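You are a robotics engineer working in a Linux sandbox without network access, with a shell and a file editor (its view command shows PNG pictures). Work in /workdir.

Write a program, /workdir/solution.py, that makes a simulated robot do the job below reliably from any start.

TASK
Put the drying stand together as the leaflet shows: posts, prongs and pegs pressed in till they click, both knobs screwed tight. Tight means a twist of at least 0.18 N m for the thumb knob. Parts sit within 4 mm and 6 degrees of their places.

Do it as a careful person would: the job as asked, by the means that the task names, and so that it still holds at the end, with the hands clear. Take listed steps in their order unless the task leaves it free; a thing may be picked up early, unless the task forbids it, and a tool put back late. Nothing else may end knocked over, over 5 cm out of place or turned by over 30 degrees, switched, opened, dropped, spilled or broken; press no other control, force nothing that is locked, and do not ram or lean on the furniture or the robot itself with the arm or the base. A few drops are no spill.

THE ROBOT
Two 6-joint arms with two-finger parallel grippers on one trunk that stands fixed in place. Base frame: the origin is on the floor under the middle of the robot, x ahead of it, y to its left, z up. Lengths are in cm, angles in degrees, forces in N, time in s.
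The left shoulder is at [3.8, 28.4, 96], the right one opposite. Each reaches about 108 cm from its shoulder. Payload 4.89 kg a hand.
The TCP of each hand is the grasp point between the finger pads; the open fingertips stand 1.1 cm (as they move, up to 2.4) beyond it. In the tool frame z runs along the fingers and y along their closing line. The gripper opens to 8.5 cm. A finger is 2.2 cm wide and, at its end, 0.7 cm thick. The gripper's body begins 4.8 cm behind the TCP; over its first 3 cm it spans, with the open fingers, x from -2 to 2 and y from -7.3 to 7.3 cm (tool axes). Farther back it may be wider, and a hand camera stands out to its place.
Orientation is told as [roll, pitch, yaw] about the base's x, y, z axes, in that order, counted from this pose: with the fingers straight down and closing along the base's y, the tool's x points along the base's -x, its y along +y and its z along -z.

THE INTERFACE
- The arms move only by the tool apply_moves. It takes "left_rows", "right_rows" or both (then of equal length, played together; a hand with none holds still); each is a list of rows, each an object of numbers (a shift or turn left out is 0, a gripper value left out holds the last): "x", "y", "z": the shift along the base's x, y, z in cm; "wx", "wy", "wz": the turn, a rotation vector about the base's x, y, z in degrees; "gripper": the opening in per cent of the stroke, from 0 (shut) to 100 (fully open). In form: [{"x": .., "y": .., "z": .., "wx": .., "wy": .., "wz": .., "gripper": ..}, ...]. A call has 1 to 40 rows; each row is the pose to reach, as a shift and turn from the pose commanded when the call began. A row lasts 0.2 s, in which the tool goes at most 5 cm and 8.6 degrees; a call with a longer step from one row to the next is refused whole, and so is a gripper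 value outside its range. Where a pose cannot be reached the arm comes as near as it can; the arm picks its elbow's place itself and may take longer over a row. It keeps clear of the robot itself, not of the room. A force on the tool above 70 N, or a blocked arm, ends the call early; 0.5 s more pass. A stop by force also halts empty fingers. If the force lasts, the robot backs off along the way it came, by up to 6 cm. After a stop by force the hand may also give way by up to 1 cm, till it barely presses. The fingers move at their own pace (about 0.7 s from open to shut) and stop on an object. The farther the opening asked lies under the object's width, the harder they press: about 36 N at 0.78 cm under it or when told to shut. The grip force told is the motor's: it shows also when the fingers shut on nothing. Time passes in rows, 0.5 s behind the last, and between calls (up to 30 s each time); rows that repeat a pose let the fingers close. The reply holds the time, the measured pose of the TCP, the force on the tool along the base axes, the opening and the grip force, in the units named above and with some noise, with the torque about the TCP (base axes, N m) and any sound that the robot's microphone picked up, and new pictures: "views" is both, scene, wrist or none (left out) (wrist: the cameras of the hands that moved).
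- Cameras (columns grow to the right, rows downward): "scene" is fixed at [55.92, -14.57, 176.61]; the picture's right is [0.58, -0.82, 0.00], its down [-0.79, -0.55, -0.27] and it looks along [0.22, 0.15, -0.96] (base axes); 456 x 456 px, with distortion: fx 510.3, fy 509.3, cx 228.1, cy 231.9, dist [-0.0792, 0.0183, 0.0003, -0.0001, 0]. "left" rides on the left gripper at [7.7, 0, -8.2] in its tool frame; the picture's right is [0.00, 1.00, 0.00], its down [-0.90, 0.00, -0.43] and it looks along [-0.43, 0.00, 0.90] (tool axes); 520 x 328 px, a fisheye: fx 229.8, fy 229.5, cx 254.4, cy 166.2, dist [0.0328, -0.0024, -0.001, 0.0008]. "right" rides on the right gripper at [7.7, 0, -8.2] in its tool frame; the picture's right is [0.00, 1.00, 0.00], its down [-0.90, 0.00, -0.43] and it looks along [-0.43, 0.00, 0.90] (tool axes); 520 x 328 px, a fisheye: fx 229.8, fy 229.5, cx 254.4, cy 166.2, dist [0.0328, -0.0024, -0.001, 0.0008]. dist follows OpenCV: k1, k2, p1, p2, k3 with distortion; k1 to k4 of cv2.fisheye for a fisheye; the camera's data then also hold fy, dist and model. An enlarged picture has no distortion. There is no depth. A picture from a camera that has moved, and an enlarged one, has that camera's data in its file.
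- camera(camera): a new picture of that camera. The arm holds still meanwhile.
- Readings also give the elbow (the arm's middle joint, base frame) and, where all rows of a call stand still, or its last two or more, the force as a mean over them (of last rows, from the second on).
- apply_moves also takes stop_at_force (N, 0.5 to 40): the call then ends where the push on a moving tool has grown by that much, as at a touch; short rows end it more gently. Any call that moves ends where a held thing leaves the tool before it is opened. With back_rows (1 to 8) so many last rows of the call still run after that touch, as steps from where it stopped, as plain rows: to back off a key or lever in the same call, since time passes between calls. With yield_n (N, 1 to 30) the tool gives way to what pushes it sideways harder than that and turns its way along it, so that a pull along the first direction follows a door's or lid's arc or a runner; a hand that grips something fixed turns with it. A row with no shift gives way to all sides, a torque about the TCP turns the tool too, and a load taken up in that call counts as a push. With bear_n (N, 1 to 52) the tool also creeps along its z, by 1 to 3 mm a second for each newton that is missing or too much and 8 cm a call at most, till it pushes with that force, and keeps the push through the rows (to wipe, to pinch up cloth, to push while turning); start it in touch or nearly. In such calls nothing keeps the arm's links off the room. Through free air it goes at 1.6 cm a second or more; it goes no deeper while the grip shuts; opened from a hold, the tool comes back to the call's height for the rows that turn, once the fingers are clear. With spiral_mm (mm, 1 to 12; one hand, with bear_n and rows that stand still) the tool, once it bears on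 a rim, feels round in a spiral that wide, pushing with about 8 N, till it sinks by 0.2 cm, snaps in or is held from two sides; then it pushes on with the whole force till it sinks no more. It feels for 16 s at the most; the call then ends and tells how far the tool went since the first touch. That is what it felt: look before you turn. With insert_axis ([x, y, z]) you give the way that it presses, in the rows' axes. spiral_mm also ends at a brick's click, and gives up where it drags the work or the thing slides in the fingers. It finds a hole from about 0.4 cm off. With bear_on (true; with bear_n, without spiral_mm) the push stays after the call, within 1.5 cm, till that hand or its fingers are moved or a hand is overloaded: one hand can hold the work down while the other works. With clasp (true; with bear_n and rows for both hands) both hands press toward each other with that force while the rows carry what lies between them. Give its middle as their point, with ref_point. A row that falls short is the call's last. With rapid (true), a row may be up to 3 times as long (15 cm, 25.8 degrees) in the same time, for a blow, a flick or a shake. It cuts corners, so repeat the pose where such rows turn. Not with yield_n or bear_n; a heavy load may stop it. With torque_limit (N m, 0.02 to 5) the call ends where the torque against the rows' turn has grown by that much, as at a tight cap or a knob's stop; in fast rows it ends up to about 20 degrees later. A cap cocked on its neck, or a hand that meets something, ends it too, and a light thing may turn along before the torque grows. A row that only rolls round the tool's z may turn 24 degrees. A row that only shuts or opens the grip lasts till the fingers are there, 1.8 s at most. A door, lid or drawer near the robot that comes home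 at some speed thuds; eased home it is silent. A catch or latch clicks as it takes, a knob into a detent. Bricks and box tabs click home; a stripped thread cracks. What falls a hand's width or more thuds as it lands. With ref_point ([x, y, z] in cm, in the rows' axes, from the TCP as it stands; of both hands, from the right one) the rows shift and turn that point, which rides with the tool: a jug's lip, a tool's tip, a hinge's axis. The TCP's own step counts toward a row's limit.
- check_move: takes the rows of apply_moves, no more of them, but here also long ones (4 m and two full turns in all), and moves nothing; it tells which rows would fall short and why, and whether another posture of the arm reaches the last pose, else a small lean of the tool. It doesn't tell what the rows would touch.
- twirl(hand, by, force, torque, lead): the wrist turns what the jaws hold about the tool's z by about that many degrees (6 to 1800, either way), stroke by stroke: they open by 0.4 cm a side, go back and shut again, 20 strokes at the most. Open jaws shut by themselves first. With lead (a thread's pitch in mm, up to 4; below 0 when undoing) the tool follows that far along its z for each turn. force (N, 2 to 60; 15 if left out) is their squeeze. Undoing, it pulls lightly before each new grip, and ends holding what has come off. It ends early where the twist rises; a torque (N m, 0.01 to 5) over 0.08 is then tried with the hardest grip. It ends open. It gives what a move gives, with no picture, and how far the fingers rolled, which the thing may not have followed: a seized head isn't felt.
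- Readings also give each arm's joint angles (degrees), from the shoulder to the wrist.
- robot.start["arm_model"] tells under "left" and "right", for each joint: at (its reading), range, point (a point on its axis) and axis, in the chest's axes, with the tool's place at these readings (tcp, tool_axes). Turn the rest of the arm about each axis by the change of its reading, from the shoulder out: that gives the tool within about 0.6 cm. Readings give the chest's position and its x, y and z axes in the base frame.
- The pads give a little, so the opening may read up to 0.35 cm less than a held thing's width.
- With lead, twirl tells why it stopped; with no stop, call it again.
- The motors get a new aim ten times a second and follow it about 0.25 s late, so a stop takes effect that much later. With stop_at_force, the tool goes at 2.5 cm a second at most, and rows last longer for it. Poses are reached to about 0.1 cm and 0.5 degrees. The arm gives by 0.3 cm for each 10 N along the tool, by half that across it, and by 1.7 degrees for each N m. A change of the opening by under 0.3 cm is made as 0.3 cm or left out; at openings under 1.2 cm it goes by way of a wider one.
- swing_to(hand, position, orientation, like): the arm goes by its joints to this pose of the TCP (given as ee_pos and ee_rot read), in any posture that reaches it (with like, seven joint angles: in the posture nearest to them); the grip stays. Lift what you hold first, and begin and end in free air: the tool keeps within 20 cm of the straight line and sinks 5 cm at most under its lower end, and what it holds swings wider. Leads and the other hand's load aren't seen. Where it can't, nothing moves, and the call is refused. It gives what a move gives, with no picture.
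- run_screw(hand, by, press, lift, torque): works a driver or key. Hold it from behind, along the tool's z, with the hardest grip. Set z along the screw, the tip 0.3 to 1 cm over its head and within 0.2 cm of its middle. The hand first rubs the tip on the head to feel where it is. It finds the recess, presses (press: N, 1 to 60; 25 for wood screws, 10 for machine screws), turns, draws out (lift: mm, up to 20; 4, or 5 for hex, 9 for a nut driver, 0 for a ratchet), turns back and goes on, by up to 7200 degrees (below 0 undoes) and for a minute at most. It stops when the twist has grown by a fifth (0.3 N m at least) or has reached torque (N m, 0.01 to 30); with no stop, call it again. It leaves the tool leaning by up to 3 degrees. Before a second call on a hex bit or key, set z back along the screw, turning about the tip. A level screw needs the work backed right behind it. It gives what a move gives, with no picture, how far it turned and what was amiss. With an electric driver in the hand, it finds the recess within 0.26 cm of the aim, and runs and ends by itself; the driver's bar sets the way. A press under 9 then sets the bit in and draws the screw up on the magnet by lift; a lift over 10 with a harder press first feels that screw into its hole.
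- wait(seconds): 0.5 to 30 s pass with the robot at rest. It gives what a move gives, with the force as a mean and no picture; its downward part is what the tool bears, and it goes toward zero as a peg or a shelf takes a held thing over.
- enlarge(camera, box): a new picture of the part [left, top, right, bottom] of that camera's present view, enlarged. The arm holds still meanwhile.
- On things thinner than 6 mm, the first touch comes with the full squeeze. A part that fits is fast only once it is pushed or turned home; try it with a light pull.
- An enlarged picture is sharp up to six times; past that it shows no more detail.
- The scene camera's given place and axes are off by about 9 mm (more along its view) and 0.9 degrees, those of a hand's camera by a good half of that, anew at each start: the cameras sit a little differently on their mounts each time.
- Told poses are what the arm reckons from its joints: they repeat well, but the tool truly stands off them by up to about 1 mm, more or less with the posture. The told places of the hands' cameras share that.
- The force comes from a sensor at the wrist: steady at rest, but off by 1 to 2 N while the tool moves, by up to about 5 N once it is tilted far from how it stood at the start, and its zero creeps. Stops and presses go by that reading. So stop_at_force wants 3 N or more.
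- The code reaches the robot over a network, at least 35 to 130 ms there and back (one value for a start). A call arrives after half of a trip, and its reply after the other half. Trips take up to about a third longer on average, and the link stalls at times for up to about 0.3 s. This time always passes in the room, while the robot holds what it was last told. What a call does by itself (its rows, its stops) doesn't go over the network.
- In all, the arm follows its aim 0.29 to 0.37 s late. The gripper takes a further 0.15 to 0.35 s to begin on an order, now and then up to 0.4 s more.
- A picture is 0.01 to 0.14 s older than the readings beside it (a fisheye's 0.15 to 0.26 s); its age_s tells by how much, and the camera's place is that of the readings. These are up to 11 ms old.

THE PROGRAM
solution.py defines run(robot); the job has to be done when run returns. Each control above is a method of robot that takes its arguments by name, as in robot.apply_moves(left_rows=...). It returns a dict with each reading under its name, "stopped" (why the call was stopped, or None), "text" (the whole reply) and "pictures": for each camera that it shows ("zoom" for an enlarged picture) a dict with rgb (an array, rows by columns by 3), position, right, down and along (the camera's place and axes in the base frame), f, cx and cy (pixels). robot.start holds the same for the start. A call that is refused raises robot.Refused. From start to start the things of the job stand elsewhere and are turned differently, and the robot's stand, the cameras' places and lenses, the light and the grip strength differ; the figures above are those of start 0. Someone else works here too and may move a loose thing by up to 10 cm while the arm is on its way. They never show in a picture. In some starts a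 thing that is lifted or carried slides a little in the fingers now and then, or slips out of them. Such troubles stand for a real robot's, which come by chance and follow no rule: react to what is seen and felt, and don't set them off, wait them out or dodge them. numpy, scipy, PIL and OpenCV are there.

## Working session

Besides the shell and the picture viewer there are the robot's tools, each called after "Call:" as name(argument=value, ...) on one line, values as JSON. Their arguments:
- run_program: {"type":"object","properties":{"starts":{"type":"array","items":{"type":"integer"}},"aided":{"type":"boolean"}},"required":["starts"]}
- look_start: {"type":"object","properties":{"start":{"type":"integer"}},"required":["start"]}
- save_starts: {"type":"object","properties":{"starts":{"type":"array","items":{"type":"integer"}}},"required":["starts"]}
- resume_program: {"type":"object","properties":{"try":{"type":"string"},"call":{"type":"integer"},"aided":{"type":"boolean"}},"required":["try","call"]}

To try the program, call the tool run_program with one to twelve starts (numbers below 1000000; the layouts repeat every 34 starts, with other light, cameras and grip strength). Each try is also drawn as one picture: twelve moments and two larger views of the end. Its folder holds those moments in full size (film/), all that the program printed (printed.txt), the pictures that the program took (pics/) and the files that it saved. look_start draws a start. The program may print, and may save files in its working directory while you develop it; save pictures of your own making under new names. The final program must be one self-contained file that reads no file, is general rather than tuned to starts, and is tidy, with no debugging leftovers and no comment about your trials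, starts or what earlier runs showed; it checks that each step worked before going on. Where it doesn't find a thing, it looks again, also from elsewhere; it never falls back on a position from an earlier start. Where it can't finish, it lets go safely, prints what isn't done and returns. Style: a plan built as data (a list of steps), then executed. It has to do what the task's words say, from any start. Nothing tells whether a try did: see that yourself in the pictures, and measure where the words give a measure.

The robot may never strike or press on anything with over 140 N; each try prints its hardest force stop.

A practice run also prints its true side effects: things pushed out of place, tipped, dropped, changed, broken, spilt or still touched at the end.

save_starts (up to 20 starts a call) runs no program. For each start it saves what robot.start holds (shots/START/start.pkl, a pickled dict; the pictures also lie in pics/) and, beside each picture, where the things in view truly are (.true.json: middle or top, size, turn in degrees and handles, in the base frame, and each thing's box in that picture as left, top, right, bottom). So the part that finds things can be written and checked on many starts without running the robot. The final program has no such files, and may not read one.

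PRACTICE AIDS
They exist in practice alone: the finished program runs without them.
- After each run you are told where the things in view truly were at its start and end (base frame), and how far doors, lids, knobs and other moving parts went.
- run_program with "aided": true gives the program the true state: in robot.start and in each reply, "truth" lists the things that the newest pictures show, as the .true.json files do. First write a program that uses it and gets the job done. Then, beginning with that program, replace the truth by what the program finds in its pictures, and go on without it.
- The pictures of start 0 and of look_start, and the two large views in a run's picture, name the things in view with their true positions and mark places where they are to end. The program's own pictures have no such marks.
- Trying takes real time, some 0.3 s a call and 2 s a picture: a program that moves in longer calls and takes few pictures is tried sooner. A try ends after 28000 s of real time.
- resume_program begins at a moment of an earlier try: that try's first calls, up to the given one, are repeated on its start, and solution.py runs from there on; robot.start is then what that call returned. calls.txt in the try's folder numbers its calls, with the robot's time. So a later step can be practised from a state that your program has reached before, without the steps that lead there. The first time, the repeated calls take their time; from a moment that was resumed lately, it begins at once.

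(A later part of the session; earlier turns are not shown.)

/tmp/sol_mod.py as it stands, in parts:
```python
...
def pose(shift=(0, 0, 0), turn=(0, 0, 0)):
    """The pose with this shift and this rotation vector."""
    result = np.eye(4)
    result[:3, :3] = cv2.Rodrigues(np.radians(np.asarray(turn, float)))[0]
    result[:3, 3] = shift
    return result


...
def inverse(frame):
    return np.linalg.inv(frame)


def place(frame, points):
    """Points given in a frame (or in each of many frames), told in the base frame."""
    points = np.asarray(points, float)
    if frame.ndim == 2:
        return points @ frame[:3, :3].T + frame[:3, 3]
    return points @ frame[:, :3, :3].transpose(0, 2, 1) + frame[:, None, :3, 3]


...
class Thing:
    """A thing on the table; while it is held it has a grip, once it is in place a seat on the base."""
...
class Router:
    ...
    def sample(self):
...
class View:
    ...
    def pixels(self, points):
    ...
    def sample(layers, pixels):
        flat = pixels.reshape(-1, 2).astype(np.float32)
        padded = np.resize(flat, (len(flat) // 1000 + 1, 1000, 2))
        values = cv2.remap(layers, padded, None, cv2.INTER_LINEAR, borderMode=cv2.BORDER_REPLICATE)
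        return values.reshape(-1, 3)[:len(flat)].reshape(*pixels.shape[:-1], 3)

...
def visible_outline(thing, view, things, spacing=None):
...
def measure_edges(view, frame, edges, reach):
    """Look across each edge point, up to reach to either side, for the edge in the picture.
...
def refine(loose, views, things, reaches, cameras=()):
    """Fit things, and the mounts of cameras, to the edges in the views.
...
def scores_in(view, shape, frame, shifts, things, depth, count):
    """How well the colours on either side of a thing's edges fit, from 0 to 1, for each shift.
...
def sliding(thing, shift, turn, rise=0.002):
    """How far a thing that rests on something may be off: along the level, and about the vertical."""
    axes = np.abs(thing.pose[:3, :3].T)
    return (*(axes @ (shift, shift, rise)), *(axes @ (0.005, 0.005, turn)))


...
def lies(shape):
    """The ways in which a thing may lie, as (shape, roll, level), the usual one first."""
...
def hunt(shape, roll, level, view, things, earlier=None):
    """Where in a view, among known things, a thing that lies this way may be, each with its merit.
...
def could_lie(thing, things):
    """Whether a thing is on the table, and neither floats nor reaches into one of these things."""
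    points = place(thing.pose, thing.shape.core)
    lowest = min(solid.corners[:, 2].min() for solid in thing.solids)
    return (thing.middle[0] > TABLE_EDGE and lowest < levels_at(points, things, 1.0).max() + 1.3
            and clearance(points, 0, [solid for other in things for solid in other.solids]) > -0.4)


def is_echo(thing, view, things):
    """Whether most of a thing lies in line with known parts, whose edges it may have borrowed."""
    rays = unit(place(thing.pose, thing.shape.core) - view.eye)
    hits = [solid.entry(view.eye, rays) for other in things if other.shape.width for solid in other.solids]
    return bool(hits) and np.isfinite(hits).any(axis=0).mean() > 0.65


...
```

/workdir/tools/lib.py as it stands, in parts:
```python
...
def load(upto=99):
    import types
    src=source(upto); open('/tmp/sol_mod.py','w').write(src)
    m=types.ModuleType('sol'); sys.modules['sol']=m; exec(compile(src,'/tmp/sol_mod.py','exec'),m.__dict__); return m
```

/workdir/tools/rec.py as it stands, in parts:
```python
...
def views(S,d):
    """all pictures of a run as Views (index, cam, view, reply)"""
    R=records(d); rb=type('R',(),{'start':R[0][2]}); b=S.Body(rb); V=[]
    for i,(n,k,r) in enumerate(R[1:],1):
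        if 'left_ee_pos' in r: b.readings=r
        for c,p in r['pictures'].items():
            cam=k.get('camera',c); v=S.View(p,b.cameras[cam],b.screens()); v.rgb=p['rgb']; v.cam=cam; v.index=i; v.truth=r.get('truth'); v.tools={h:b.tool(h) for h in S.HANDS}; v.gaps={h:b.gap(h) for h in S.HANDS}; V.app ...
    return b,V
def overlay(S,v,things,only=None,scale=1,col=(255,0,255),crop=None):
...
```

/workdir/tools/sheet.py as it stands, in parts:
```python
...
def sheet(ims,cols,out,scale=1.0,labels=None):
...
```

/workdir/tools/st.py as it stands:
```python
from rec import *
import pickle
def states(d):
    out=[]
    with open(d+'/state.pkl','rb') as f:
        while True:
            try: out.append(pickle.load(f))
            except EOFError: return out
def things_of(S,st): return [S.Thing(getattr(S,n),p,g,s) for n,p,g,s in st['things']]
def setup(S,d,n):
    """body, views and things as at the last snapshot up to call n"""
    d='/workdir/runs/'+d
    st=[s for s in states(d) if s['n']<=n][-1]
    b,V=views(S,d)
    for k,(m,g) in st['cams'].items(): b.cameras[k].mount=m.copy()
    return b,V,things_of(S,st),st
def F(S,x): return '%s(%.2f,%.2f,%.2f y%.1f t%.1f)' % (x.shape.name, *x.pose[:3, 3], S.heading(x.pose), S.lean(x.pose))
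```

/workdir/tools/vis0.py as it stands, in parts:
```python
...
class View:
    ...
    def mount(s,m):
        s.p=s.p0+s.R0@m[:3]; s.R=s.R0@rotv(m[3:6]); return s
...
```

View /workdir/pics/sheet.png

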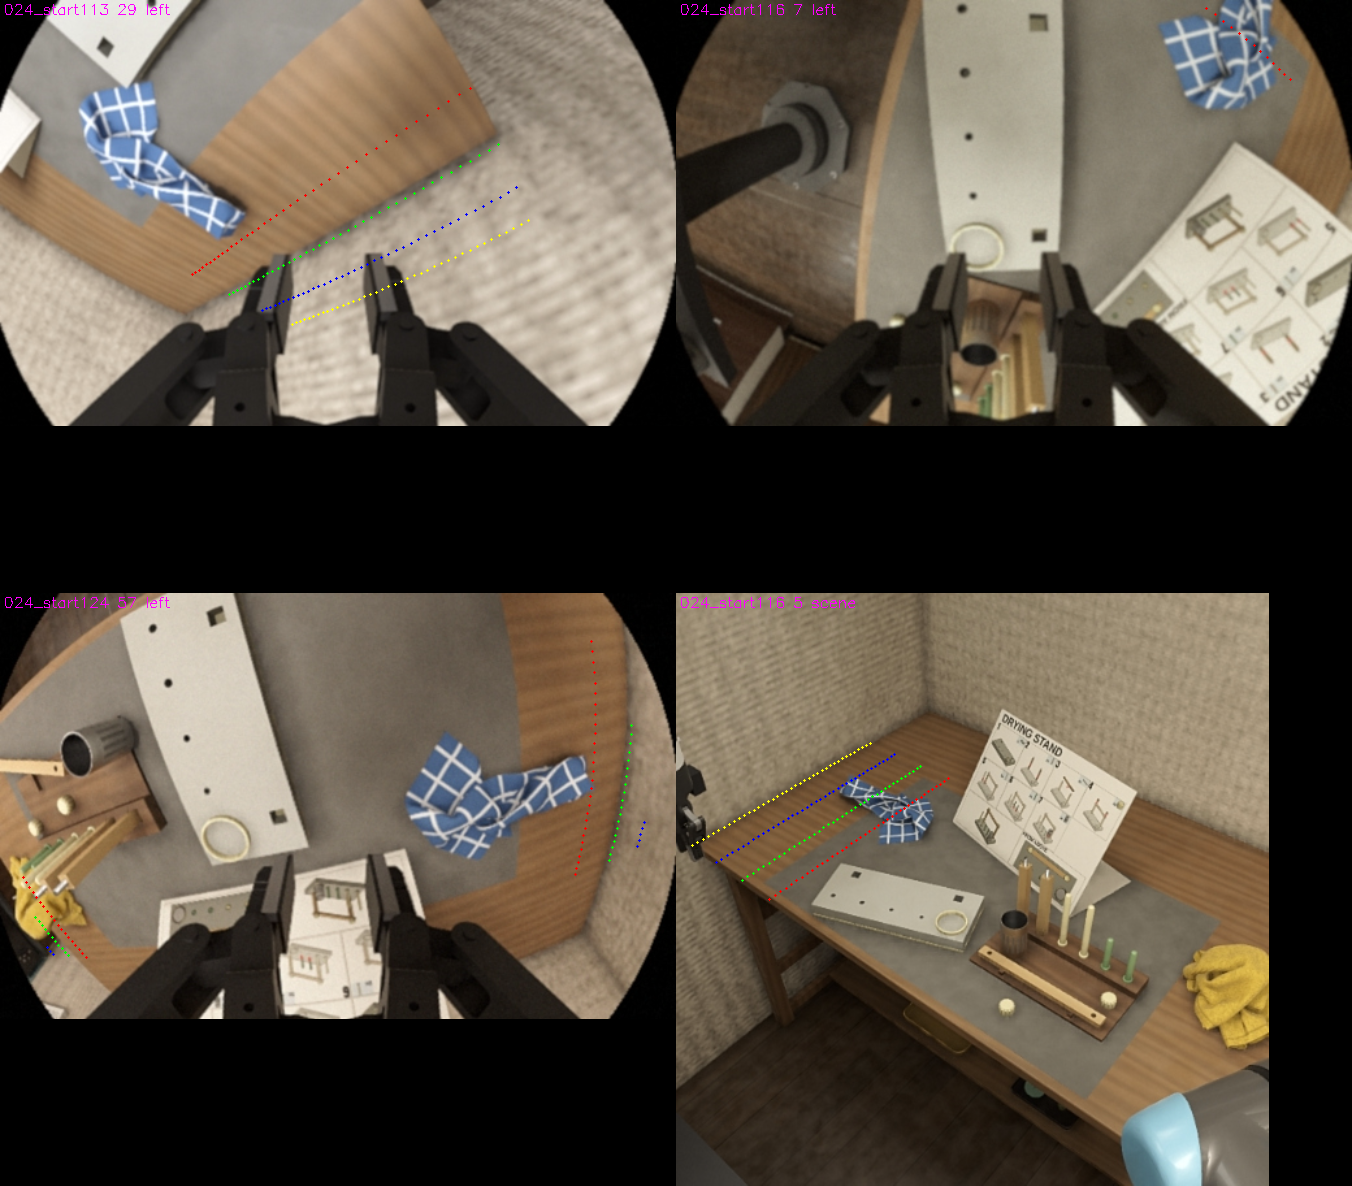

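```bash
cd /workdir; grep -v "more\|stroke\|plan .* None" runs/024_start125/log.txt | awk '/== holder/{p=1} p' | cut -c1-200 | head -50; grep "found holder" runs/024_start125/log.txt | head -1 | cut -c1-200; for s in 120 123 115 122; do echo "== $s"; grep -v "more\|stroke\|plan .* None" runs/024_start$s/log.txt | grep -m1 -B5 -A7 TROUBLE | cut -c1-200; done
```

```text
629 t1744 == holder
629 t1744 TROUBLE no way to take the holder to its place
629 t1744 == holder
632 t1753  review [base board post post prong prong peg peg leaflet rail knob knob]
639 t1766   sits None 0.31 None base(81.11,23.30,74.00 y-85.0 t0.0) T[81.1, 23.3, 76.1] z74.0 y-85 t0
647 t1796  measure holder(86.93,-15.87,80.16 y-0.2 t90.0) -> [0.43 holder(87.59,-25.71,79.31 y-180.0 t90.0)]
647 t1796 found holder(87.59,-25.71,79.31 y-180.0 t90.0) T[81.3, -1.5, 79.2] z74.8 y-179 t0 q [0.44 0.39 0.39 0.21 0.25]
647 t1796  plan holder [right 0.88 tilt 62.00 [-1.01 0.00 7.82]] 0.1s
650 t1803 TROUBLE the holder is not where it was
650 t1803 == holder
653 t1810  review [base board post post prong prong peg peg leaflet rail knob knob]
659 t1821   sits None 0.34 None base(81.09,23.29,74.00 y-85.0 t0.0) T[81.1, 23.3, 76.1] z74.0 y-85 t0
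665 t1843  measure holder(75.05,39.27,80.19 y4.7 t90.0) -> [0.38 holder(75.12,37.83,80.20 y4.8 t90.0)]
671 t1856  measure holder(93.48,3.05,77.44 y-0.0 t90.0) -> [0.43 holder(93.58,-3.49,76.70 y176.2 t90.0)]
671 t1856 found holder(93.58,-3.49,76.70 y176.2 t90.0) T[81.3, -1.5, 79.2] z74.8 y-179 t0 q [0.38 0.33 0.32 0.42 0.43]
671 t1856 TROUBLE no way to take the holder to its place
671 t1856 == holder
674 t1865  review [base board post post prong prong peg peg leaflet rail knob knob]
680 t1877   sits None 0.35 None base(81.12,23.32,74.00 y-85.0 t0.0) T[81.1, 23.3, 76.1] z74.0 y-85 t0
686 t1901  measure holder(75.05,39.26,80.19 y4.6 t90.0) -> [0.49 holder(75.31,39.47,78.21 y5.1 t91.2)]
693 t1916  measure holder(87.55,-15.74,80.25 y0.2 t90.0) -> [0.43 holder(87.71,-26.28,79.31 y-179.8 t90.0)]
693 t1916 found holder(87.71,-26.28,79.31 y-179.8 t90.0) T[81.3, -1.5, 79.2] z74.8 y-179 t0 q [0.18 0.36 0.32 0.16 0.18]
693 t1916  plan holder [right 0.84 tilt 62.00 [-1.01 0.00 7.82]] 0.1s
696 t1923 TROUBLE the holder is not where it was
696 t1923 == holder
699 t1930  review [base board post post prong prong peg peg leaflet rail knob knob]
705 t1941   sits None 0.31 None base(81.11,23.32,74.00 y-85.0 t0.0) T[81.1, 23.3, 76.1] z74.0 y-85 t0
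711 t1963  measure holder(87.58,3.98,80.27 y0.3 t90.0) -> [0.45 holder(85.91,4.19,79.31 y-0.1 t90.0)]
711 t1963 found holder(85.91,4.19,79.31 y-0.1 t90.0) T[81.3, -1.5, 79.2] z74.8 y-179 t0 q [0.24 0.34 0.37 0.36 0.29]
711 t1963  plan holder [right 0.79 tilt 62.00 [-1.01 0.00 7.82]] 0.1s
715 t1975 TROUBLE the holder is not where it was
715 t1975 == holder
718 t1982  review [base board post post prong prong peg peg leaflet rail knob knob]
724 t1993   sits None 0.34 None base(81.12,23.30,74.00 y-85.0 t0.0) T[81.1, 23.3, 76.1] z74.0 y-85 t0
730 t2015  measure holder(76.54,21.74,80.23 y4.6 t90.0) -> [0.40 holder(76.82,21.57,80.20 y5.0 t90.0)]
736 t2029  measure holder(75.04,39.30,80.20 y4.6 t90.0) -> [0.49 holder(75.30,39.37,78.24 y4.8 t89.6)]
742 t2043  measure holder(87.44,4.76,80.12 y-1.4 t90.0) -> [0.44 holder(88.09,4.66,83.25 y1.2 t118.4)]
742 t2043  measure holder(85.73,1.91,77.46 y0.0 t0.0) -> [0.31 holder(82.83,-0.25,76.61 y3.7 t0.0)]
742 t2043 found holder(88.09,4.66,83.25 y1.2 t118.4) T[81.3, -1.5, 79.2] z74.8 y-179 t0 q [0.44 0.43 0.33 0.31 0.31]
742 t2043  plan holder [right 1.35 tilt 62.00 [-1.01 0.00 7.82]] 0.1s
746 t2056 TROUBLE the holder is not where it was
746 t2056 == holder
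749 t2063  review [base board post post prong prong peg peg leaflet rail knob knob]
755 t2074   sits None 0.28 None base(81.10,23.31,74.00 y-85.0 t0.0) T[81.1, 23.3, 76.1] z74.0 y-85 t0
762 t2101  measure holder(86.92,-15.88,80.16 y-0.3 t90.0) -> [0.41 holder(87.57,-17.34,79.31 y0.1 t90.0)]
769 t2116  measure holder(75.05,39.28,80.20 y4.6 t90.0) -> [0.48 holder(75.38,39.20,78.10 y3.0 t85.2)]
775 t2130  measure holder(87.10,4.93,80.09 y0.5 t90.0) -> [0.46 holder(86.25,4.61,78.71 y-3.7 t85.2)]
775 t2130  measure holder(85.49,1.96,77.46 y0.1 t0.0) -> [0.29 holder(82.82,-0.21,76.61 y-4.8 t0.0)]
775 t2130 found holder(86.25,4.61,78.71 y-3.7 t85.2) T[81.3, -1.5, 79.2] z74.8 y-179 t0 q [0.32 0.40 0.33 0.29 0.29]
775 t2130  plan holder [right 0.67 tilt 62.00 [-1.01 0.00 7.82]] 0.1s
199 t774 found holder(102.82,11.42,76.70 y-16.1 t90.0) T[81.3, -1.5, 79.2] z74.8 y180 t0 q [0.27 0.47 0.67 0.39 0.53]
== 120
127 t397   down 4.00 -> 0.18 lat [0.09 -0.00] F [0.46 -1.71 0.25]
130 t400 !! snap None
134 t407   sits post(74.62,15.81,74.94 y89.6 t0.1) 0.92 T[74.5, 15.7, 84.3] z74.8 y-91 t0 base(79.18,27.73,74.00 y89.2 t0.0) T[79.3, 27.7, 76.1] z74.0 y89 t0
134 t407 == rail
134 t407  plan rail [left 0.97 tilt 0.00 [-4.00 0.00 2.12]] 0.1s
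137 t414 TROUBLE the rail is not where it was
137 t414 == rail
140 t421  review [base board post post prong prong peg peg leaflet holder knob knob]
146 t431   sits None 0.18 None base(79.23,27.80,74.00 y89.1 t0.0) T[79.3, 27.7, 76.1] z74.0 y89 t0
152 t444  measure rail(87.83,2.16,77.75 y8.2 t0.1) -> [0.23 rail(87.81,3.48,76.40 y11.9 t27.7)]
158 t465  measure rail(76.18,-11.47,75.21 y89.9 t0.0) -> [0.48 rail(76.18,-11.28,75.80 y90.1 t0.0)]
158 t465  measure rail(76.71,-9.13,74.32 y90.0 t0.0) -> [0.48 rail(76.18,-11.29,75.80 y90.1 t0.0)]
158 t465 found rail(76.18,-11.28,75.80 y90.1 t0.0) T[76.2, -11.5, 76.4] z75.8 y-90 t0 q [0.48 0.21 0.31 0.37 0.31]
== 123
99 t228   down 4.00 -> 0.24 lat [-0.02 0.02] F [0.68 0.44 1.52]
103 t234 !! snap None
107 t240   sits post(88.22,41.77,74.87 y-90.2 t0.7) 0.92 T[88.1, 42.0, 84.3] z74.8 y-90 t0 base(83.51,29.79,74.00 y-90.0 t0.0) T[83.5, 30.0, 76.1] z74.0 y-90 t0
107 t240 == rail
107 t240  plan rail [left 0.76 tilt 0.00 [-5.00 0.00 2.12]] 0.0s
110 t248 TROUBLE the rail is not where it was
110 t248 == rail
113 t255  review [base board post post prong prong peg peg leaflet holder knob knob]
119 t265   sits None 0.14 None base(83.62,29.70,74.00 y-90.0 t0.0) T[83.5, 30.0, 76.1] z74.0 y-90 t0
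125 t281  measure rail(88.28,45.07,77.40 y48.6 t0.1) -> [0.14 rail(88.52,42.56,78.07 y39.4 t26.5)]
131 t296  measure rail(91.15,10.97,75.17 y91.9 t0.0) -> [0.13 rail(88.74,8.02,77.50 y90.8 t0.0)]
137 t318  measure rail(76.36,-6.59,75.17 y90.0 t0.0) -> [0.48 rail(76.16,-6.79,75.80 y89.9 t0.0)]
137 t318  measure rail(76.29,-6.61,74.33 y93.1 t0.0) -> [0.49 rail(76.16,-6.77,75.80 y89.9 t0.0)]
== 115
100 t233   sits post(81.42,40.79,74.90 y-93.8 t0.4) 0.94 T[81.4, 40.6, 84.3] z74.8 y-94 t0 base(76.06,29.12,74.00 y-93.5 t0.0) T[76.1, 29.0, 76.1] z74.0 y-94 t0
100 t233 == rail
100 t233  plan rail [left 1.48 tilt 0.00 [-5.00 0.00 2.72]] 0.2s
100 t233  plan rail [right 2.99 tilt 22.00 [-5.92 0.00 3.98]] 2.2s
108 t252   gone? rail 0.00
109 t254 TROUBLE the hand has not got round the rail
109 t254 == rail
112 t260  review [base board post post prong prong peg peg leaflet holder knob knob]
118 t270   sits None 0.18 None base(76.09,29.19,74.00 y-93.5 t0.0) T[76.1, 29.0, 76.1] z74.0 y-94 t0
124 t284  measure rail(68.49,-8.53,74.34 y93.8 t0.0) -> [0.77 rail(68.50,-8.45,74.00 y93.7 t0.0)]
124 t284  measure rail(68.59,-5.96,75.11 y97.9 t0.0) -> [0.77 rail(68.50,-8.45,74.00 y93.7 t0.0)]
124 t284 found rail(68.50,-8.45,74.00 y93.7 t0.0) T[68.5, -8.7, 75.1] z74.0 y-86 t90 q [0.18 0.20 0.77 0.16 0.77]
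124 t284  plan rail [left 1.48 tilt 0.00 [-5.00 0.00 2.72]] 0.2s
== 122
256 t565    tighten [79.20 False] idle 0.00
273 t593    tighten [31.00 True] idle -0.00
281 t605   sits knob(88.31,11.54,92.96 y-88.6 t0.3) 0.80 T[88.2, 11.5, 94.0] z93.0 y92 t0 base(83.39,23.55,74.00 y-88.6 t0.0) T[83.4, 23.4, 76.1] z74.0 y-89 t0
281 t605 == knob 2
281 t605  plan knob [left 3.69 tilt 12.00 [0.28 0.00 2.90]] 0.5s
284 t614 TROUBLE the knob is not where it was
284 t614 == knob 2
287 t621  review [base board post post prong prong peg peg leaflet rail holder knob]
293 t631   sits None 0.00 None base(83.47,23.54,74.00 y-88.6 t0.0) T[83.4, 23.4, 76.1] z74.0 y-89 t0
299 t649  measure knob(78.56,-16.16,74.70 y0.1 t0.0) -> [0.66 knob(78.40,-16.41,74.80 y10.9 t0.0)]
299 t649  measure knob(77.76,-15.88,76.28 y44.4 t90.0) -> [0.66 knob(78.40,-16.41,74.80 y10.2 t0.0)]
299 t649 found knob(78.40,-16.41,74.80 y10.2 t0.0) T[78.4, -16.5, 75.8] z74.8 y119 t0 q [0.33 0.35 0.43 0.30 0.34]
299 t649  plan knob [left 3.28 tilt 12.00 [-0.28 0.00 2.90]] 0.5s
```

```bash
cd /workdir/tools; cat > t50.py <<'EOF'
# t50.py RUN:call ... overlay with the state before the call
from st import *
S=load(); ims=[]; lab=[]
for a in sys.argv[1:]:
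    run,n=a.split(':'); n=int(n); run='024_start'+run if '_' not in run else run
    b,V=views(S,'/workdir/runs/'+run); ST=states('/workdir/runs/'+run)
    v=min(V,key=lambda v:abs(v.index-n)); st=[s for s in ST if s['n']<=n+0][-1]
    if not st['things']: st=[s for s in ST if s['things']][0]
    T=things_of(S,st)
    for k,(m,g) in st['cams'].items(): b.cameras[k].mount=m.copy()
    for h,i in st['held'].items():
        if T[i].grip is not None: T[i].pose=v.tools[h]@S.inverse(T[i].grip)
    ims.append(overlay(S,v,T,None,1.45 if v.model!='fisheye' else 1.3)); lab.append('%s %d'%(run[4:],v.index)); print(a,b.cameras[v.cam].mount.round(2))
sheet(ims,2,'/workdir/pics/sheet.png',1,lab)
EOF
python t50.py 125:632 112:28 120:137 123:110; grep -n "holder" ../runs/024_start125/log.txt | head -12 | cut -c1-170
```

```text
125:632 [-0.17 -0.4   1.33 -0.39 -0.32  1.36]
112:28 [ 0.32 -0.21 -0.32 -0.09 -0.23  0.18]
120:137 [ 0.03 -0.84 -0.56 -0.37 -0.05 -0.08]
123:110 [-0.    0.09 -0.24 -0.28 -0.27 -0.07]
46:199 t774  measure holder(103.68,11.69,77.47 y-15.7 t90.0) -> [0.67 holder(102.82,11.42,76.70 y-16.1 t90.0)]
47:199 t774  measure holder(102.34,9.33,74.72 y-0.0 t0.1) -> [0.53 holder(105.45,9.26,74.00 y-1.2 t0.0)]
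48:199 t774 found holder(102.82,11.42,76.70 y-16.1 t90.0) T[81.3, -1.5, 79.2] z74.8 y180 t0 q [0.27 0.47 0.67 0.39 0.53]
246:629 t1744 == holder
247:629 t1744  plan holder None 0.1s
248:629 t1744  plan holder None 0.1s
249:629 t1744 TROUBLE no way to take the holder to its place
250:629 t1744 == holder
253:647 t1796  measure holder(86.93,-15.87,80.16 y-0.2 t90.0) -> [0.43 holder(87.59,-25.71,79.31 y-180.0 t90.0)]
254:647 t1796 found holder(87.59,-25.71,79.31 y-180.0 t90.0) T[81.3, -1.5, 79.2] z74.8 y-179 t0 q [0.44 0.39 0.39 0.21 0.25]
255:647 t1796  plan holder [right 0.88 tilt 62.00 [-1.01 0.00 7.82]] 0.1s
256:650 t1803 TROUBLE the holder is not where it was
```

View /workdir/pics/sheet.png

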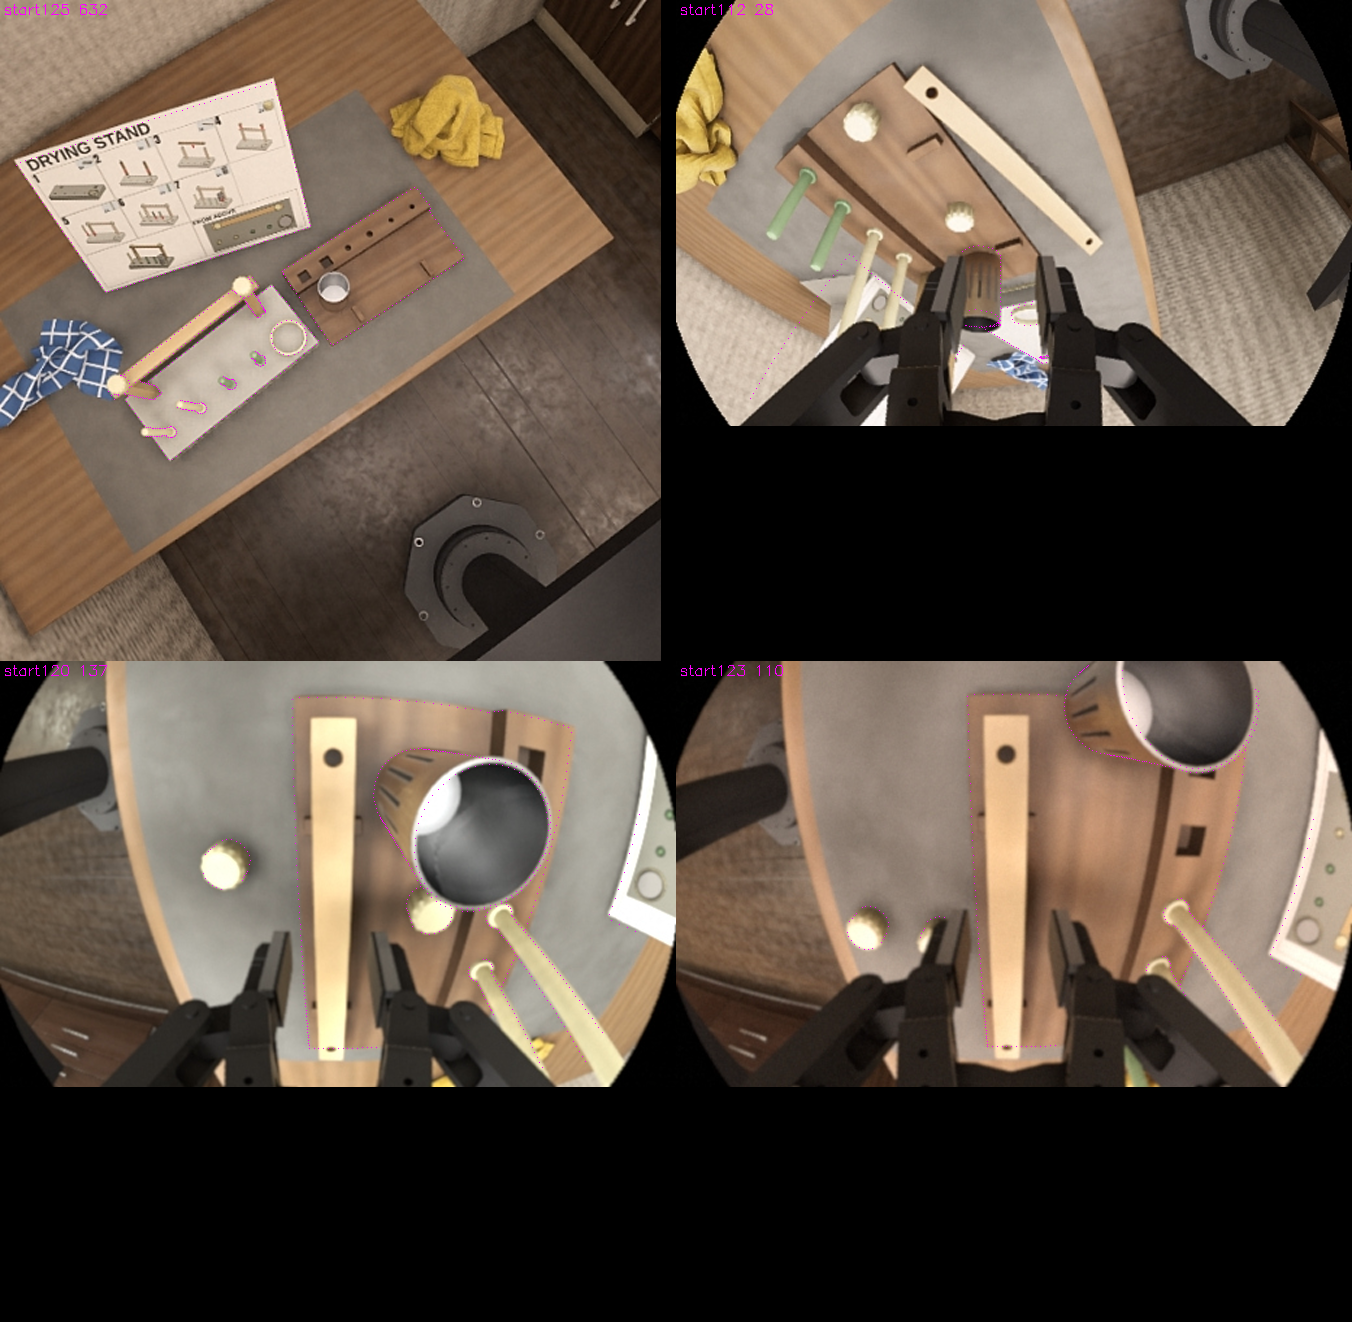

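```bash
cd /workdir/tools; cat > t51.py <<'EOF'
from st import *
S=load()
def tall(t,v,T,reach=.3):
    e=S.visible_outline(t,v,T); seen,n,fit=S.measure_edges(v,t.pose,e,reach)
    p=S.place(t.pose,e.points); out={}
    for c in set(e.colours):
        m=e.colours==c; h=v.sample(v.hues,v.pixels(p-0.25*e.outward@t.pose[:3,:3].T))[m]; o=v.sample(v.hues,v.pixels(p+0.25*e.outward@t.pose[:3,:3].T))[m]
        out[str(c)]=(int(m.sum()),(fit[m]>.3).mean().round(2),np.median(h,0).round(2).tolist(),np.median(o,0).round(2).tolist())
    return out
b,V,T,st=setup(S,'024_start125',632); v=[v for v in V if v.index==632][0]; T=[t for t in T if t.shape is not S.HOLDER]
h=S.Thing(S.HOLDER,S.pose((81.3,-1.5,74.8)))
print(S.could_lie(h,T),S.is_echo(h,v,T),S.scores_in(v,S.HOLDER,h.pose,np.zeros((1,3)),None,.3,90),S.scores_in(v,S.HOLDER,h.pose,np.zeros((1,3)),None,.3,14),tall(h,v,T))
for way in S.lies(S.HOLDER): print(way[1:],[(F(S,t),round(m,2)) for t,m in S.hunt(*way,v,T).items()])
print(S.refine({h:np.maximum(S.sliding(h,1,3),.5)},[v],T,np.array([2,1,.5,.4])*.3))
for r,n in ((120,137),(123,110)):
    b,V,T,st=setup(S,'024_start%d'%r,n-3); v=[v for v in V if v.index==n][0]; t=[t for t in T if t.shape is S.RAIL][0]
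    print(F(S,t),tall(t,v,T)); print(S.refine({t:S.sliding(t,.3,1.5)},[v],T,S.FINE)[t],F(S,t),tall(t,v,T,.15))
EOF
python t51.py; grep -h "found rail\|reach .* rail" ../runs/024*/log.txt | cut -c1-170
```

```text
True False [0.54553728] [0.53366401] {'steel': (26, np.float64(0.92), [0.05000000074505806, -0.029999999329447746, -0.41999998688697815], [0.1899999976158142, 0.10000000149011612, -0.8500000238418579]), 'rim': (20, np.float64(1.0), [0.0, -0.07000000029802322, -0.27000001072883606], [0.10000000149011612, 0.009999999776482582, -0.4699999988079071])}
(0, 0.8) [('holder(81.31,-1.29,74.89 y0.0 t0.1)', np.float64(1.88)), ('holder(102.35,9.32,74.75 y0.0 t0.1)', np.float64(1.41)), ('holder(98.70,-3.84,74.78 y-0.0 t0.1)', np.float64(1.57)), ('holder(90.08,6.83,74.76 y-0.1 t0.0)', np.float64(1.28)), ('holder(98.27,-1.05,74.79 y-0.1 t0.1)', np.float64(1.22))]
(0, 3.5) [('holder(77.64,9.86,77.37 y-0.1 t0.2)', np.float64(2.09)), ('holder(85.31,9.85,77.57 y0.0 t0.0)', np.float64(1.48)), ('holder(80.48,9.33,77.51 y-0.1 t0.1)', np.float64(1.38)), ('holder(84.56,7.23,77.46 y0.2 t0.0)', np.float64(1.39))]
(90.0, 0.8) [('holder(99.06,-4.08,77.49 y162.6 t90.0)', np.float64(2.16)), ('holder(103.68,11.69,77.47 y-15.7 t90.0)', np.float64(2.36)), ('holder(97.51,-6.32,77.48 y157.2 t90.0)', np.float64(1.85)), ('holder(99.90,-0.99,77.52 y162.4 t90.0)', np.float64(1.82)), ('holder(62.54,50.50,77.53 y89.4 t90.0)', np.float64(1.6))]
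(90.0, 3.5) [('holder(77.94,6.41,80.22 y-173.9 t90.0)', np.float64(1.91)), ('holder(75.22,8.66,80.16 y95.2 t90.0)', np.float64(1.84)), ('holder(88.34,9.75,80.20 y-86.5 t90.0)', np.float64(1.73)), ('holder(75.14,38.54,80.14 y4.6 t90.0)', np.float64(1.7)), ('holder(87.61,5.15,80.24 y-0.2 t90.0)', np.float64(1.51))]
{Thing(shape=Shape(name='holder', solids=[Solid(corners=array([[ 2.70000000e+00,  0.00000000e+00,  0.00000000e+00],
       [ 2.64812026e+00,  5.26743869e-01,  0.00000000e+00],
       [ 2.49447474e+00,  1.03324527e+00,  0.00000000e+00],
       [ 2.24496795e+00,  1.50003963e+00,  0.00000000e+00],
       [ 1.90918831e+00,  1.90918831e+00,  0.00000000e+00],
       [ 1.50003963e+00,  2.24496795e+00,  0.00000000e+00],
       [ 1.03324527e+00,  2.49447474e+00,  0.00000000e+00],
       [ 5.26743869e-01,  2.64812026e+00,  0.00000000e+00],
       [ 1.65327318e-16,  2.70000000e+00,  0.00000000e+00],
       [-5.26743869e-01,  2.64812026e+00,  0.00000000e+00],
       [-1.03324527e+00,  2.49447474e+00,  0.00000000e+00],
       [-1.50003963e+00,  2.24496795e+00,  0.00000000e+00],
       [-1.90918831e+00,  1.90918831e+00,  0.00000000e+00],
       [-2.24496795e+00,  1.50003963e+00,  0.00000000e+00],
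       [-2.49447474e+00,  1.03324527e+00,  0.00000000e+00],
       [-2.64812026e+00,  5.26743869e-01,  0.00000000e+00],
       [-2.70000000e+00,  3.30654636e-16,  0.00000000e+00],
       [-2.64812026e+00, -5.26743869e-01,  0.00000000e+00],
       [-2.49447474e+00, -1.03324527e+00,  0.00000000e+00],
       [-2.24496795e+00, -1.50003963e+00,  0.00000000e+00],
       [-1.90918831e+00, -1.90918831e+00,  0.00000000e+00],
       [-1.50003963e+00, -2.24496795e+00,  0.00000000e+00],
       [-1.03324527e+00, -2.49447474e+00,  0.00000000e+00],
       [-5.26743869e-01, -2.64812026e+00,  0.00000000e+00],
       [-4.95981954e-16, -2.70000000e+00,  0.00000000e+00],
       [ 5.26743869e-01, -2.64812026e+00,  0.00000000e+00],
       [ 1.03324527e+00, -2.49447474e+00,  0.00000000e+00],
       [ 1.50003963e+00, -2.24496795e+00,  0.00000000e+00],
       [ 1.90918831e+00, -1.90918831e+00,  0.00000000e+00],
       [ 2.24496795e+00, -1.50003963e+00,  0.00000000e+00],
       [ 2.49447474e+00, -1.03324527e+00,  0.00000000e+00],
       [ 2.64812026e+00, -5.26743869e-01,  0.00000000e+00],
       [ 2.70000000e+00,  0.00000000e+00,  8.80000000e+00],
       [ 2.64812026e+00,  5.26743869e-01,  8.80000000e+00],
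       [ 2.49447474e+00,  1.03324527e+00,  8.80000000e+00],
       [ 2.24496795e+00,  1.50003963e+00,  8.80000000e+00],
       [ 1.90918831e+00,  1.90918831e+00,  8.80000000e+00],
       [ 1.50003963e+00,  2.24496795e+00,  8.80000000e+00],
       [ 1.03324527e+00,  2.49447474e+00,  8.80000000e+00],
       [ 5.26743869e-01,  2.64812026e+00,  8.80000000e+00],
       [ 1.65327318e-16,  2.70000000e+00,  8.80000000e+00],
       [-5.26743869e-01,  2.64812026e+00,  8.80000000e+00],
       [-1.03324527e+00,  2.49447474e+00,  8.80000000e+00],
       [-1.50003963e+00,  2.24496795e+00,  8.80000000e+00],
       [-1.90918831e+00,  1.90918831e+00,  8.80000000e+00],
       [-2.24496795e+00,  1.50003963e+00,  8.80000000e+00],
       [-2.49447474e+00,  1.03324527e+00,  8.80000000e+00],
       [-2.64812026e+00,  5.26743869e-01,  8.80000000e+00],
       [-2.70000000e+00,  3.30654636e-16,  8.80000000e+00],
       [-2.64812026e+00, -5.26743869e-01,  8.80000000e+00],
       [-2.49447474e+00, -1.03324527e+00,  8.80000000e+00],
       [-2.24496795e+00, -1.50003963e+00,  8.80000000e+00],
       [-1.90918831e+00, -1.90918831e+00,  8.80000000e+00],
       [-1.50003963e+00, -2.24496795e+00,  8.80000000e+00],
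       [-1.03324527e+00, -2.49447474e+00,  8.80000000e+00],
       [-5.26743869e-01, -2.64812026e+00,  8.80000000e+00],
       [-4.95981954e-16, -2.70000000e+00,  8.80000000e+00],
       [ 5.26743869e-01, -2.64812026e+00,  8.80000000e+00],
       [ 1.03324527e+00, -2.49447474e+00,  8.80000000e+00],
       [ 1.50003963e+00, -2.24496795e+00,  8.80000000e+00],
       [ 1.90918831e+00, -1.90918831e+00,  8.80000000e+00],
       [ 2.24496795e+00, -1.50003963e+00,  8.80000000e+00],
       [ 2.49447474e+00, -1.03324527e+00,  8.80000000e+00],
       [ 2.64812026e+00, -5.26743869e-01,  8.80000000e+00]]), frame=array([[1. , 0. , 0. , 0. ],
       [0. , 1. , 0. , 0. ],
       [0. , 0. , 1. , 4.4],
       [0. , 0. , 0. , 1. ]]), half=array([2.7, 2.7, 4.4]), is_round=True, colour='steel')], width=5.4, symmetry=0, lying=90.0, holes=[], rims=[array([[ 2.58000000e+00,  0.00000000e+00,  8.80000000e+00],
       [ 2.53042602e+00,  5.03333031e-01,  8.80000000e+00],
       [ 2.38360919e+00,  9.87323256e-01,  8.80000000e+00],
       [ 2.14519160e+00,  1.43337120e+00,  8.80000000e+00],
       [ 1.82433550e+00,  1.82433550e+00,  8.80000000e+00],
       [ 1.43337120e+00,  2.14519160e+00,  8.80000000e+00],
       [ 9.87323256e-01,  2.38360919e+00,  8.80000000e+00],
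       [ 5.03333031e-01,  2.53042602e+00,  8.80000000e+00],
       [ 1.57979437e-16,  2.58000000e+00,  8.80000000e+00],
       [-5.03333031e-01,  2.53042602e+00,  8.80000000e+00],
       [-9.87323256e-01,  2.38360919e+00,  8.80000000e+00],
       [-1.43337120e+00,  2.14519160e+00,  8.80000000e+00],
       [-1.82433550e+00,  1.82433550e+00,  8.80000000e+00],
       [-2.14519160e+00,  1.43337120e+00,  8.80000000e+00],
       [-2.38360919e+00,  9.87323256e-01,  8.80000000e+00],
       [-2.53042602e+00,  5.03333031e-01,  8.80000000e+00],
       [-2.58000000e+00,  3.15958874e-16,  8.80000000e+00],
       [-2.53042602e+00, -5.03333031e-01,  8.80000000e+00],
       [-2.38360919e+00, -9.87323256e-01,  8.80000000e+00],
       [-2.14519160e+00, -1.43337120e+00,  8.80000000e+00],
       [-1.82433550e+00, -1.82433550e+00,  8.80000000e+00],
       [-1.43337120e+00, -2.14519160e+00,  8.80000000e+00],
       [-9.87323256e-01, -2.38360919e+00,  8.80000000e+00],
       [-5.03333031e-01, -2.53042602e+00,  8.80000000e+00],
       [-4.73938311e-16, -2.58000000e+00,  8.80000000e+00],
       [ 5.03333031e-01, -2.53042602e+00,  8.80000000e+00],
       [ 9.87323256e-01, -2.38360919e+00,  8.80000000e+00],
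       [ 1.43337120e+00, -2.14519160e+00,  8.80000000e+00],
       [ 1.82433550e+00, -1.82433550e+00,  8.80000000e+00],
       [ 2.14519160e+00, -1.43337120e+00,  8.80000000e+00],
       [ 2.38360919e+00, -9.87323256e-01,  8.80000000e+00],
       [ 2.53042602e+00, -5.03333031e-01,  8.80000000e+00]])], spheres=array([[ 1.70000000e+00,  0.00000000e+00,  9.00000000e-01,
         1.15000000e+00],
       [ 1.37532889e+00,  9.99234929e-01,  9.00000000e-01,
         1.15000000e+00],
       [ 5.25328890e-01,  1.61679608e+00,  9.00000000e-01,
         1.15000000e+00],
       [-5.25328890e-01,  1.61679608e+00,  9.00000000e-01,
         1.15000000e+00],
       [-1.37532889e+00,  9.99234929e-01,  9.00000000e-01,
         1.15000000e+00],
       [-1.70000000e+00,  2.08189956e-16,  9.00000000e-01,
         1.15000000e+00],
       [-1.37532889e+00, -9.99234929e-01,  9.00000000e-01,
         1.15000000e+00],
       [-5.25328890e-01, -1.61679608e+00,  9.00000000e-01,
         1.15000000e+00],
       [ 5.25328890e-01, -1.61679608e+00,  9.00000000e-01,
         1.15000000e+00],
       [ 1.37532889e+00, -9.99234929e-01,  9.00000000e-01,
         1.15000000e+00],
       [ 1.70000000e+00,  0.00000000e+00,  2.30000000e+00,
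         1.15000000e+00],
       [ 1.37532889e+00,  9.99234929e-01,  2.30000000e+00,
         1.15000000e+00],
       [ 5.25328890e-01,  1.61679608e+00,  2.30000000e+00,
         1.15000000e+00],
       [-5.25328890e-01,  1.61679608e+00,  2.30000000e+00,
         1.15000000e+00],
       [-1.37532889e+00,  9.99234929e-01,  2.30000000e+00,
         1.15000000e+00],
       [-1.70000000e+00,  2.08189956e-16,  2.30000000e+00,
         1.15000000e+00],
       [-1.37532889e+00, -9.99234929e-01,  2.30000000e+00,
         1.15000000e+00],
       [-5.25328890e-01, -1.61679608e+00,  2.30000000e+00,
         1.15000000e+00],
       [ 5.25328890e-01, -1.61679608e+00,  2.30000000e+00,
         1.15000000e+00],
       [ 1.37532889e+00, -9.99234929e-01,  2.30000000e+00,
         1.15000000e+00],
       [ 1.70000000e+00,  0.00000000e+00,  3.70000000e+00,
         1.15000000e+00],
       [ 1.37532889e+00,  9.99234929e-01,  3.70000000e+00,
         1.15000000e+00],
       [ 5.25328890e-01,  1.61679608e+00,  3.70000000e+00,
         1.15000000e+00],
       [-5.25328890e-01,  1.61679608e+00,  3.70000000e+00,
         1.15000000e+00],
       [-1.37532889e+00,  9.99234929e-01,  3.70000000e+00,
         1.15000000e+00],
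       [-1.70000000e+00,  2.08189956e-16,  3.70000000e+00,
         1.15000000e+00],
       [-1.37532889e+00, -9.99234929e-01,  3.70000000e+00,
         1.15000000e+00],
       [-5.25328890e-01, -1.61679608e+00,  3.70000000e+00,
         1.15000000e+00],
       [ 5.25328890e-01, -1.61679608e+00,  3.70000000e+00,
         1.15000000e+00],
       [ 1.37532889e+00, -9.99234929e-01,  3.70000000e+00,
         1.15000000e+00],
       [ 1.70000000e+00,  0.00000000e+00,  5.10000000e+00,
         1.15000000e+00],
       [ 1.37532889e+00,  9.99234929e-01,  5.10000000e+00,
         1.15000000e+00],
       [ 5.25328890e-01,  1.61679608e+00,  5.10000000e+00,
         1.15000000e+00],
       [-5.25328890e-01,  1.61679608e+00,  5.10000000e+00,
         1.15000000e+00],
       [-1.37532889e+00,  9.99234929e-01,  5.10000000e+00,
         1.15000000e+00],
       [-1.70000000e+00,  2.08189956e-16,  5.10000000e+00,
         1.15000000e+00],
       [-1.37532889e+00, -9.99234929e-01,  5.10000000e+00,
         1.15000000e+00],
       [-5.25328890e-01, -1.61679608e+00,  5.10000000e+00,
         1.15000000e+00],
       [ 5.25328890e-01, -1.61679608e+00,  5.10000000e+00,
         1.15000000e+00],
       [ 1.37532889e+00, -9.99234929e-01,  5.10000000e+00,
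         1.15000000e+00],
       [ 1.70000000e+00,  0.00000000e+00,  6.50000000e+00,
         1.15000000e+00],
       [ 1.37532889e+00,  9.99234929e-01,  6.50000000e+00,
         1.15000000e+00],
       [ 5.25328890e-01,  1.61679608e+00,  6.50000000e+00,
         1.15000000e+00],
       [-5.25328890e-01,  1.61679608e+00,  6.50000000e+00,
         1.15000000e+00],
       [-1.37532889e+00,  9.99234929e-01,  6.50000000e+00,
         1.15000000e+00],
       [-1.70000000e+00,  2.08189956e-16,  6.50000000e+00,
         1.15000000e+00],
       [-1.37532889e+00, -9.99234929e-01,  6.50000000e+00,
         1.15000000e+00],
       [-5.25328890e-01, -1.61679608e+00,  6.50000000e+00,
         1.15000000e+00],
       [ 5.25328890e-01, -1.61679608e+00,  6.50000000e+00,
         1.15000000e+00],
       [ 1.37532889e+00, -9.99234929e-01,  6.50000000e+00,
         1.15000000e+00],
       [ 1.70000000e+00,  0.00000000e+00,  7.90000000e+00,
         1.15000000e+00],
       [ 1.37532889e+00,  9.99234929e-01,  7.90000000e+00,
         1.15000000e+00],
       [ 5.25328890e-01,  1.61679608e+00,  7.90000000e+00,
         1.15000000e+00],
       [-5.25328890e-01,  1.61679608e+00,  7.90000000e+00,
         1.15000000e+00],
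       [-1.37532889e+00,  9.99234929e-01,  7.90000000e+00,
         1.15000000e+00],
       [-1.70000000e+00,  2.08189956e-16,  7.90000000e+00,
         1.15000000e+00],
       [-1.37532889e+00, -9.99234929e-01,  7.90000000e+00,
         1.15000000e+00],
       [-5.25328890e-01, -1.61679608e+00,  7.90000000e+00,
         1.15000000e+00],
       [ 5.25328890e-01, -1.61679608e+00,  7.90000000e+00,
         1.15000000e+00],
       [ 1.37532889e+00, -9.99234929e-01,  7.90000000e+00,
         1.15000000e+00]])), pose=array([[ 9.99999894e-01,  2.75373695e-04, -3.69428668e-04,
         8.12942892e+01],
       [-2.75029061e-04,  9.99999527e-01,  9.32610520e-04,
        -1.31811060e+00],
       [ 3.69685310e-04, -9.32508818e-04,  9.99999497e-01,
         7.48948977e+01],
       [ 0.00000000e+00,  0.00000000e+00,  0.00000000e+00,
         1.00000000e+00]]), grip=None, seat=None): np.float64(0.7516384575618473)}
rail(76.15,-11.43,75.80 y90.0 t0.0) {'dark': (40, np.float64(1.0), [0.17000000178813934, 0.23000000417232513, -0.6899999976158142], [0.14000000059604645, 0.5299999713897705, 0.9599999785423279]), 'wood': (136, np.float64(0.43), [0.3799999952316284, 0.5199999809265137, 0.7900000214576721], [0.25999999046325684, 0.18000000715255737, -0.6000000238418579])}
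0.3914738796674126 rail(76.18,-11.43,75.80 y90.1 t0.0) {'dark': (40, np.float64(0.98), [0.17000000178813934, 0.23000000417232513, -0.7400000095367432], [0.14000000059604645, 0.5299999713897705, 0.9599999785423279]), 'wood': (136, np.float64(0.43), [0.3799999952316284, 0.5299999713897705, 0.800000011920929], [0.27000001072883606, 0.20000000298023224, -0.6200000047683716])}
rail(76.29,-6.66,75.80 y90.0 t0.0) {'dark': (40, np.float64(1.0), [0.1599999964237213, 0.23000000417232513, -0.8199999928474426], [0.3199999928474426, 0.3199999928474426, 0.4000000059604645]), 'wood': (136, np.float64(0.29), [0.3700000047683716, 0.3400000035762787, 0.4099999964237213], [0.2199999988079071, 0.1599999964237213, -0.6100000143051147])}
0.39231171363448814 rail(76.24,-6.76,75.80 y89.9 t0.0) {'dark': (40, np.float64(0.8), [0.17000000178813934, 0.25, -0.5799999833106995], [0.3199999928474426, 0.3199999928474426, 0.4099999964237213]), 'wood': (136, np.float64(0.31), [0.3799999952316284, 0.3499999940395355, 0.4300000071525574], [0.2199999988079071, 0.17000000178813934, -0.6299999952316284])}
32 t98 found rail(76.18,-16.54,75.80 y89.8 t0.0) T[76.2, -16.5, 76.4] z75.8 y-90 t0 q [0.63 0.22 0.65 0.65 0.65]
114 t263   reach left rail(76.22,-16.55,75.80 y-90.2 t0.0) T[76.2, -16.5, 76.4] z75.8 y-90 t0 q [0.69 0.84] sweep 0.00
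135 t304 found rail(76.34,-14.42,75.80 y87.7 t0.0) T[76.4, -14.4, 76.4] z75.8 y-92 t0 q [0.74 0.20 0.75 0.75 0.75]
142 t322   reach left rail(76.35,-14.41,75.80 y87.8 t0.0) T[76.4, -14.4, 76.4] z75.8 y-92 t0 q [0.67 0.88] sweep 0.00
32 t100 found rail(75.91,-23.91,74.48 y102.6 t25.7) T[75.1, -21.6, 75.0] z74.0 y102 t26 q [0.29 0.41 0.50 0.50 0.49]
32 t104 found rail(71.94,-13.62,74.00 y94.0 t0.0) T[71.9, -13.8, 75.1] z74.0 y-86 t90 q [0.22 0.28 0.08 0.17 0.83]
124 t284 found rail(68.50,-8.45,74.00 y93.7 t0.0) T[68.5, -8.7, 75.1] z74.0 y-86 t90 q [0.18 0.20 0.77 0.16 0.77]
131 t302   reach right rail(68.62,-8.61,74.00 y94.0 t0.0) T[68.5, -8.7, 75.1] z74.0 y-86 t90 q [0.97 0.97] sweep 0.00
157 t351   reach left rail(68.69,-6.04,74.00 y-90.2 t0.0) T[68.7, -6.2, 74.6] z74.0 y-90 t0 q [0.74 0.87] sweep 0.00
32 t94 found rail(76.05,-1.64,75.80 y89.8 t0.0) T[76.2, -1.5, 76.4] z75.8 y-90 t0 q [0.67 0.18 0.68 0.68 0.68]
108 t243   reach left rail(76.16,-1.57,75.80 y89.8 t0.0) T[76.2, -1.5, 76.4] z75.8 y-90 t0 q [0.64 0.75] sweep 0.00
62 t211 found rail(76.15,-11.43,75.80 y90.0 t0.0) T[76.2, -11.5, 76.4] z75.8 y-90 t0 q [0.66 0.18 0.67 0.67 0.67]
158 t465 found rail(76.18,-11.28,75.80 y90.1 t0.0) T[76.2, -11.5, 76.4] z75.8 y-90 t0 q [0.48 0.21 0.31 0.37 0.31]
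164 t476   reach left rail(76.16,-11.46,75.80 y-89.9 t0.0) T[76.2, -11.5, 76.4] z75.8 y-90 t0 q [0.52 0.76] sweep 0.00
32 t97 found rail(76.24,-11.38,75.80 y90.1 t0.0) T[76.2, -11.5, 76.4] z75.8 y-90 t0 q [0.68 0.34 0.68 0.68 0.68]
109 t242   reach left rail(76.18,-11.53,75.80 y-90.0 t0.0) T[76.2, -11.5, 76.4] z75.8 y-90 t0 q [0.73 0.75] sweep 0.00
32 t98 found rail(76.29,-6.66,75.80 y90.0 t0.0) T[76.2, -6.5, 76.4] z75.8 y-90 t0 q [0.67 0.18 0.69 0.70 0.69]
137 t318 found rail(76.16,-6.77,75.80 y89.9 t0.0) T[76.2, -6.5, 76.4] z75.8 y-90 t0 q [0.49 0.18 0.36 0.33 0.37]
143 t329   reach left rail(76.23,-6.75,75.80 y-90.1 t0.0) T[76.2, -6.5, 76.4] z75.8 y-90 t0 q [0.66 0.62] sweep 0.00
193 t731 found rail(70.05,-9.75,74.40 y103.4 t5.6) T[70.0, -9.9, 75.0] z74.0 y103 t6 q [0.46 0.23 0.73 0.73 0.73]
274 t946   reach left rail(70.08,-9.84,74.42 y-76.6 t5.6) T[70.0, -9.9, 75.0] z74.0 y103 t6 q [0.70 0.83] sweep 0.00
```

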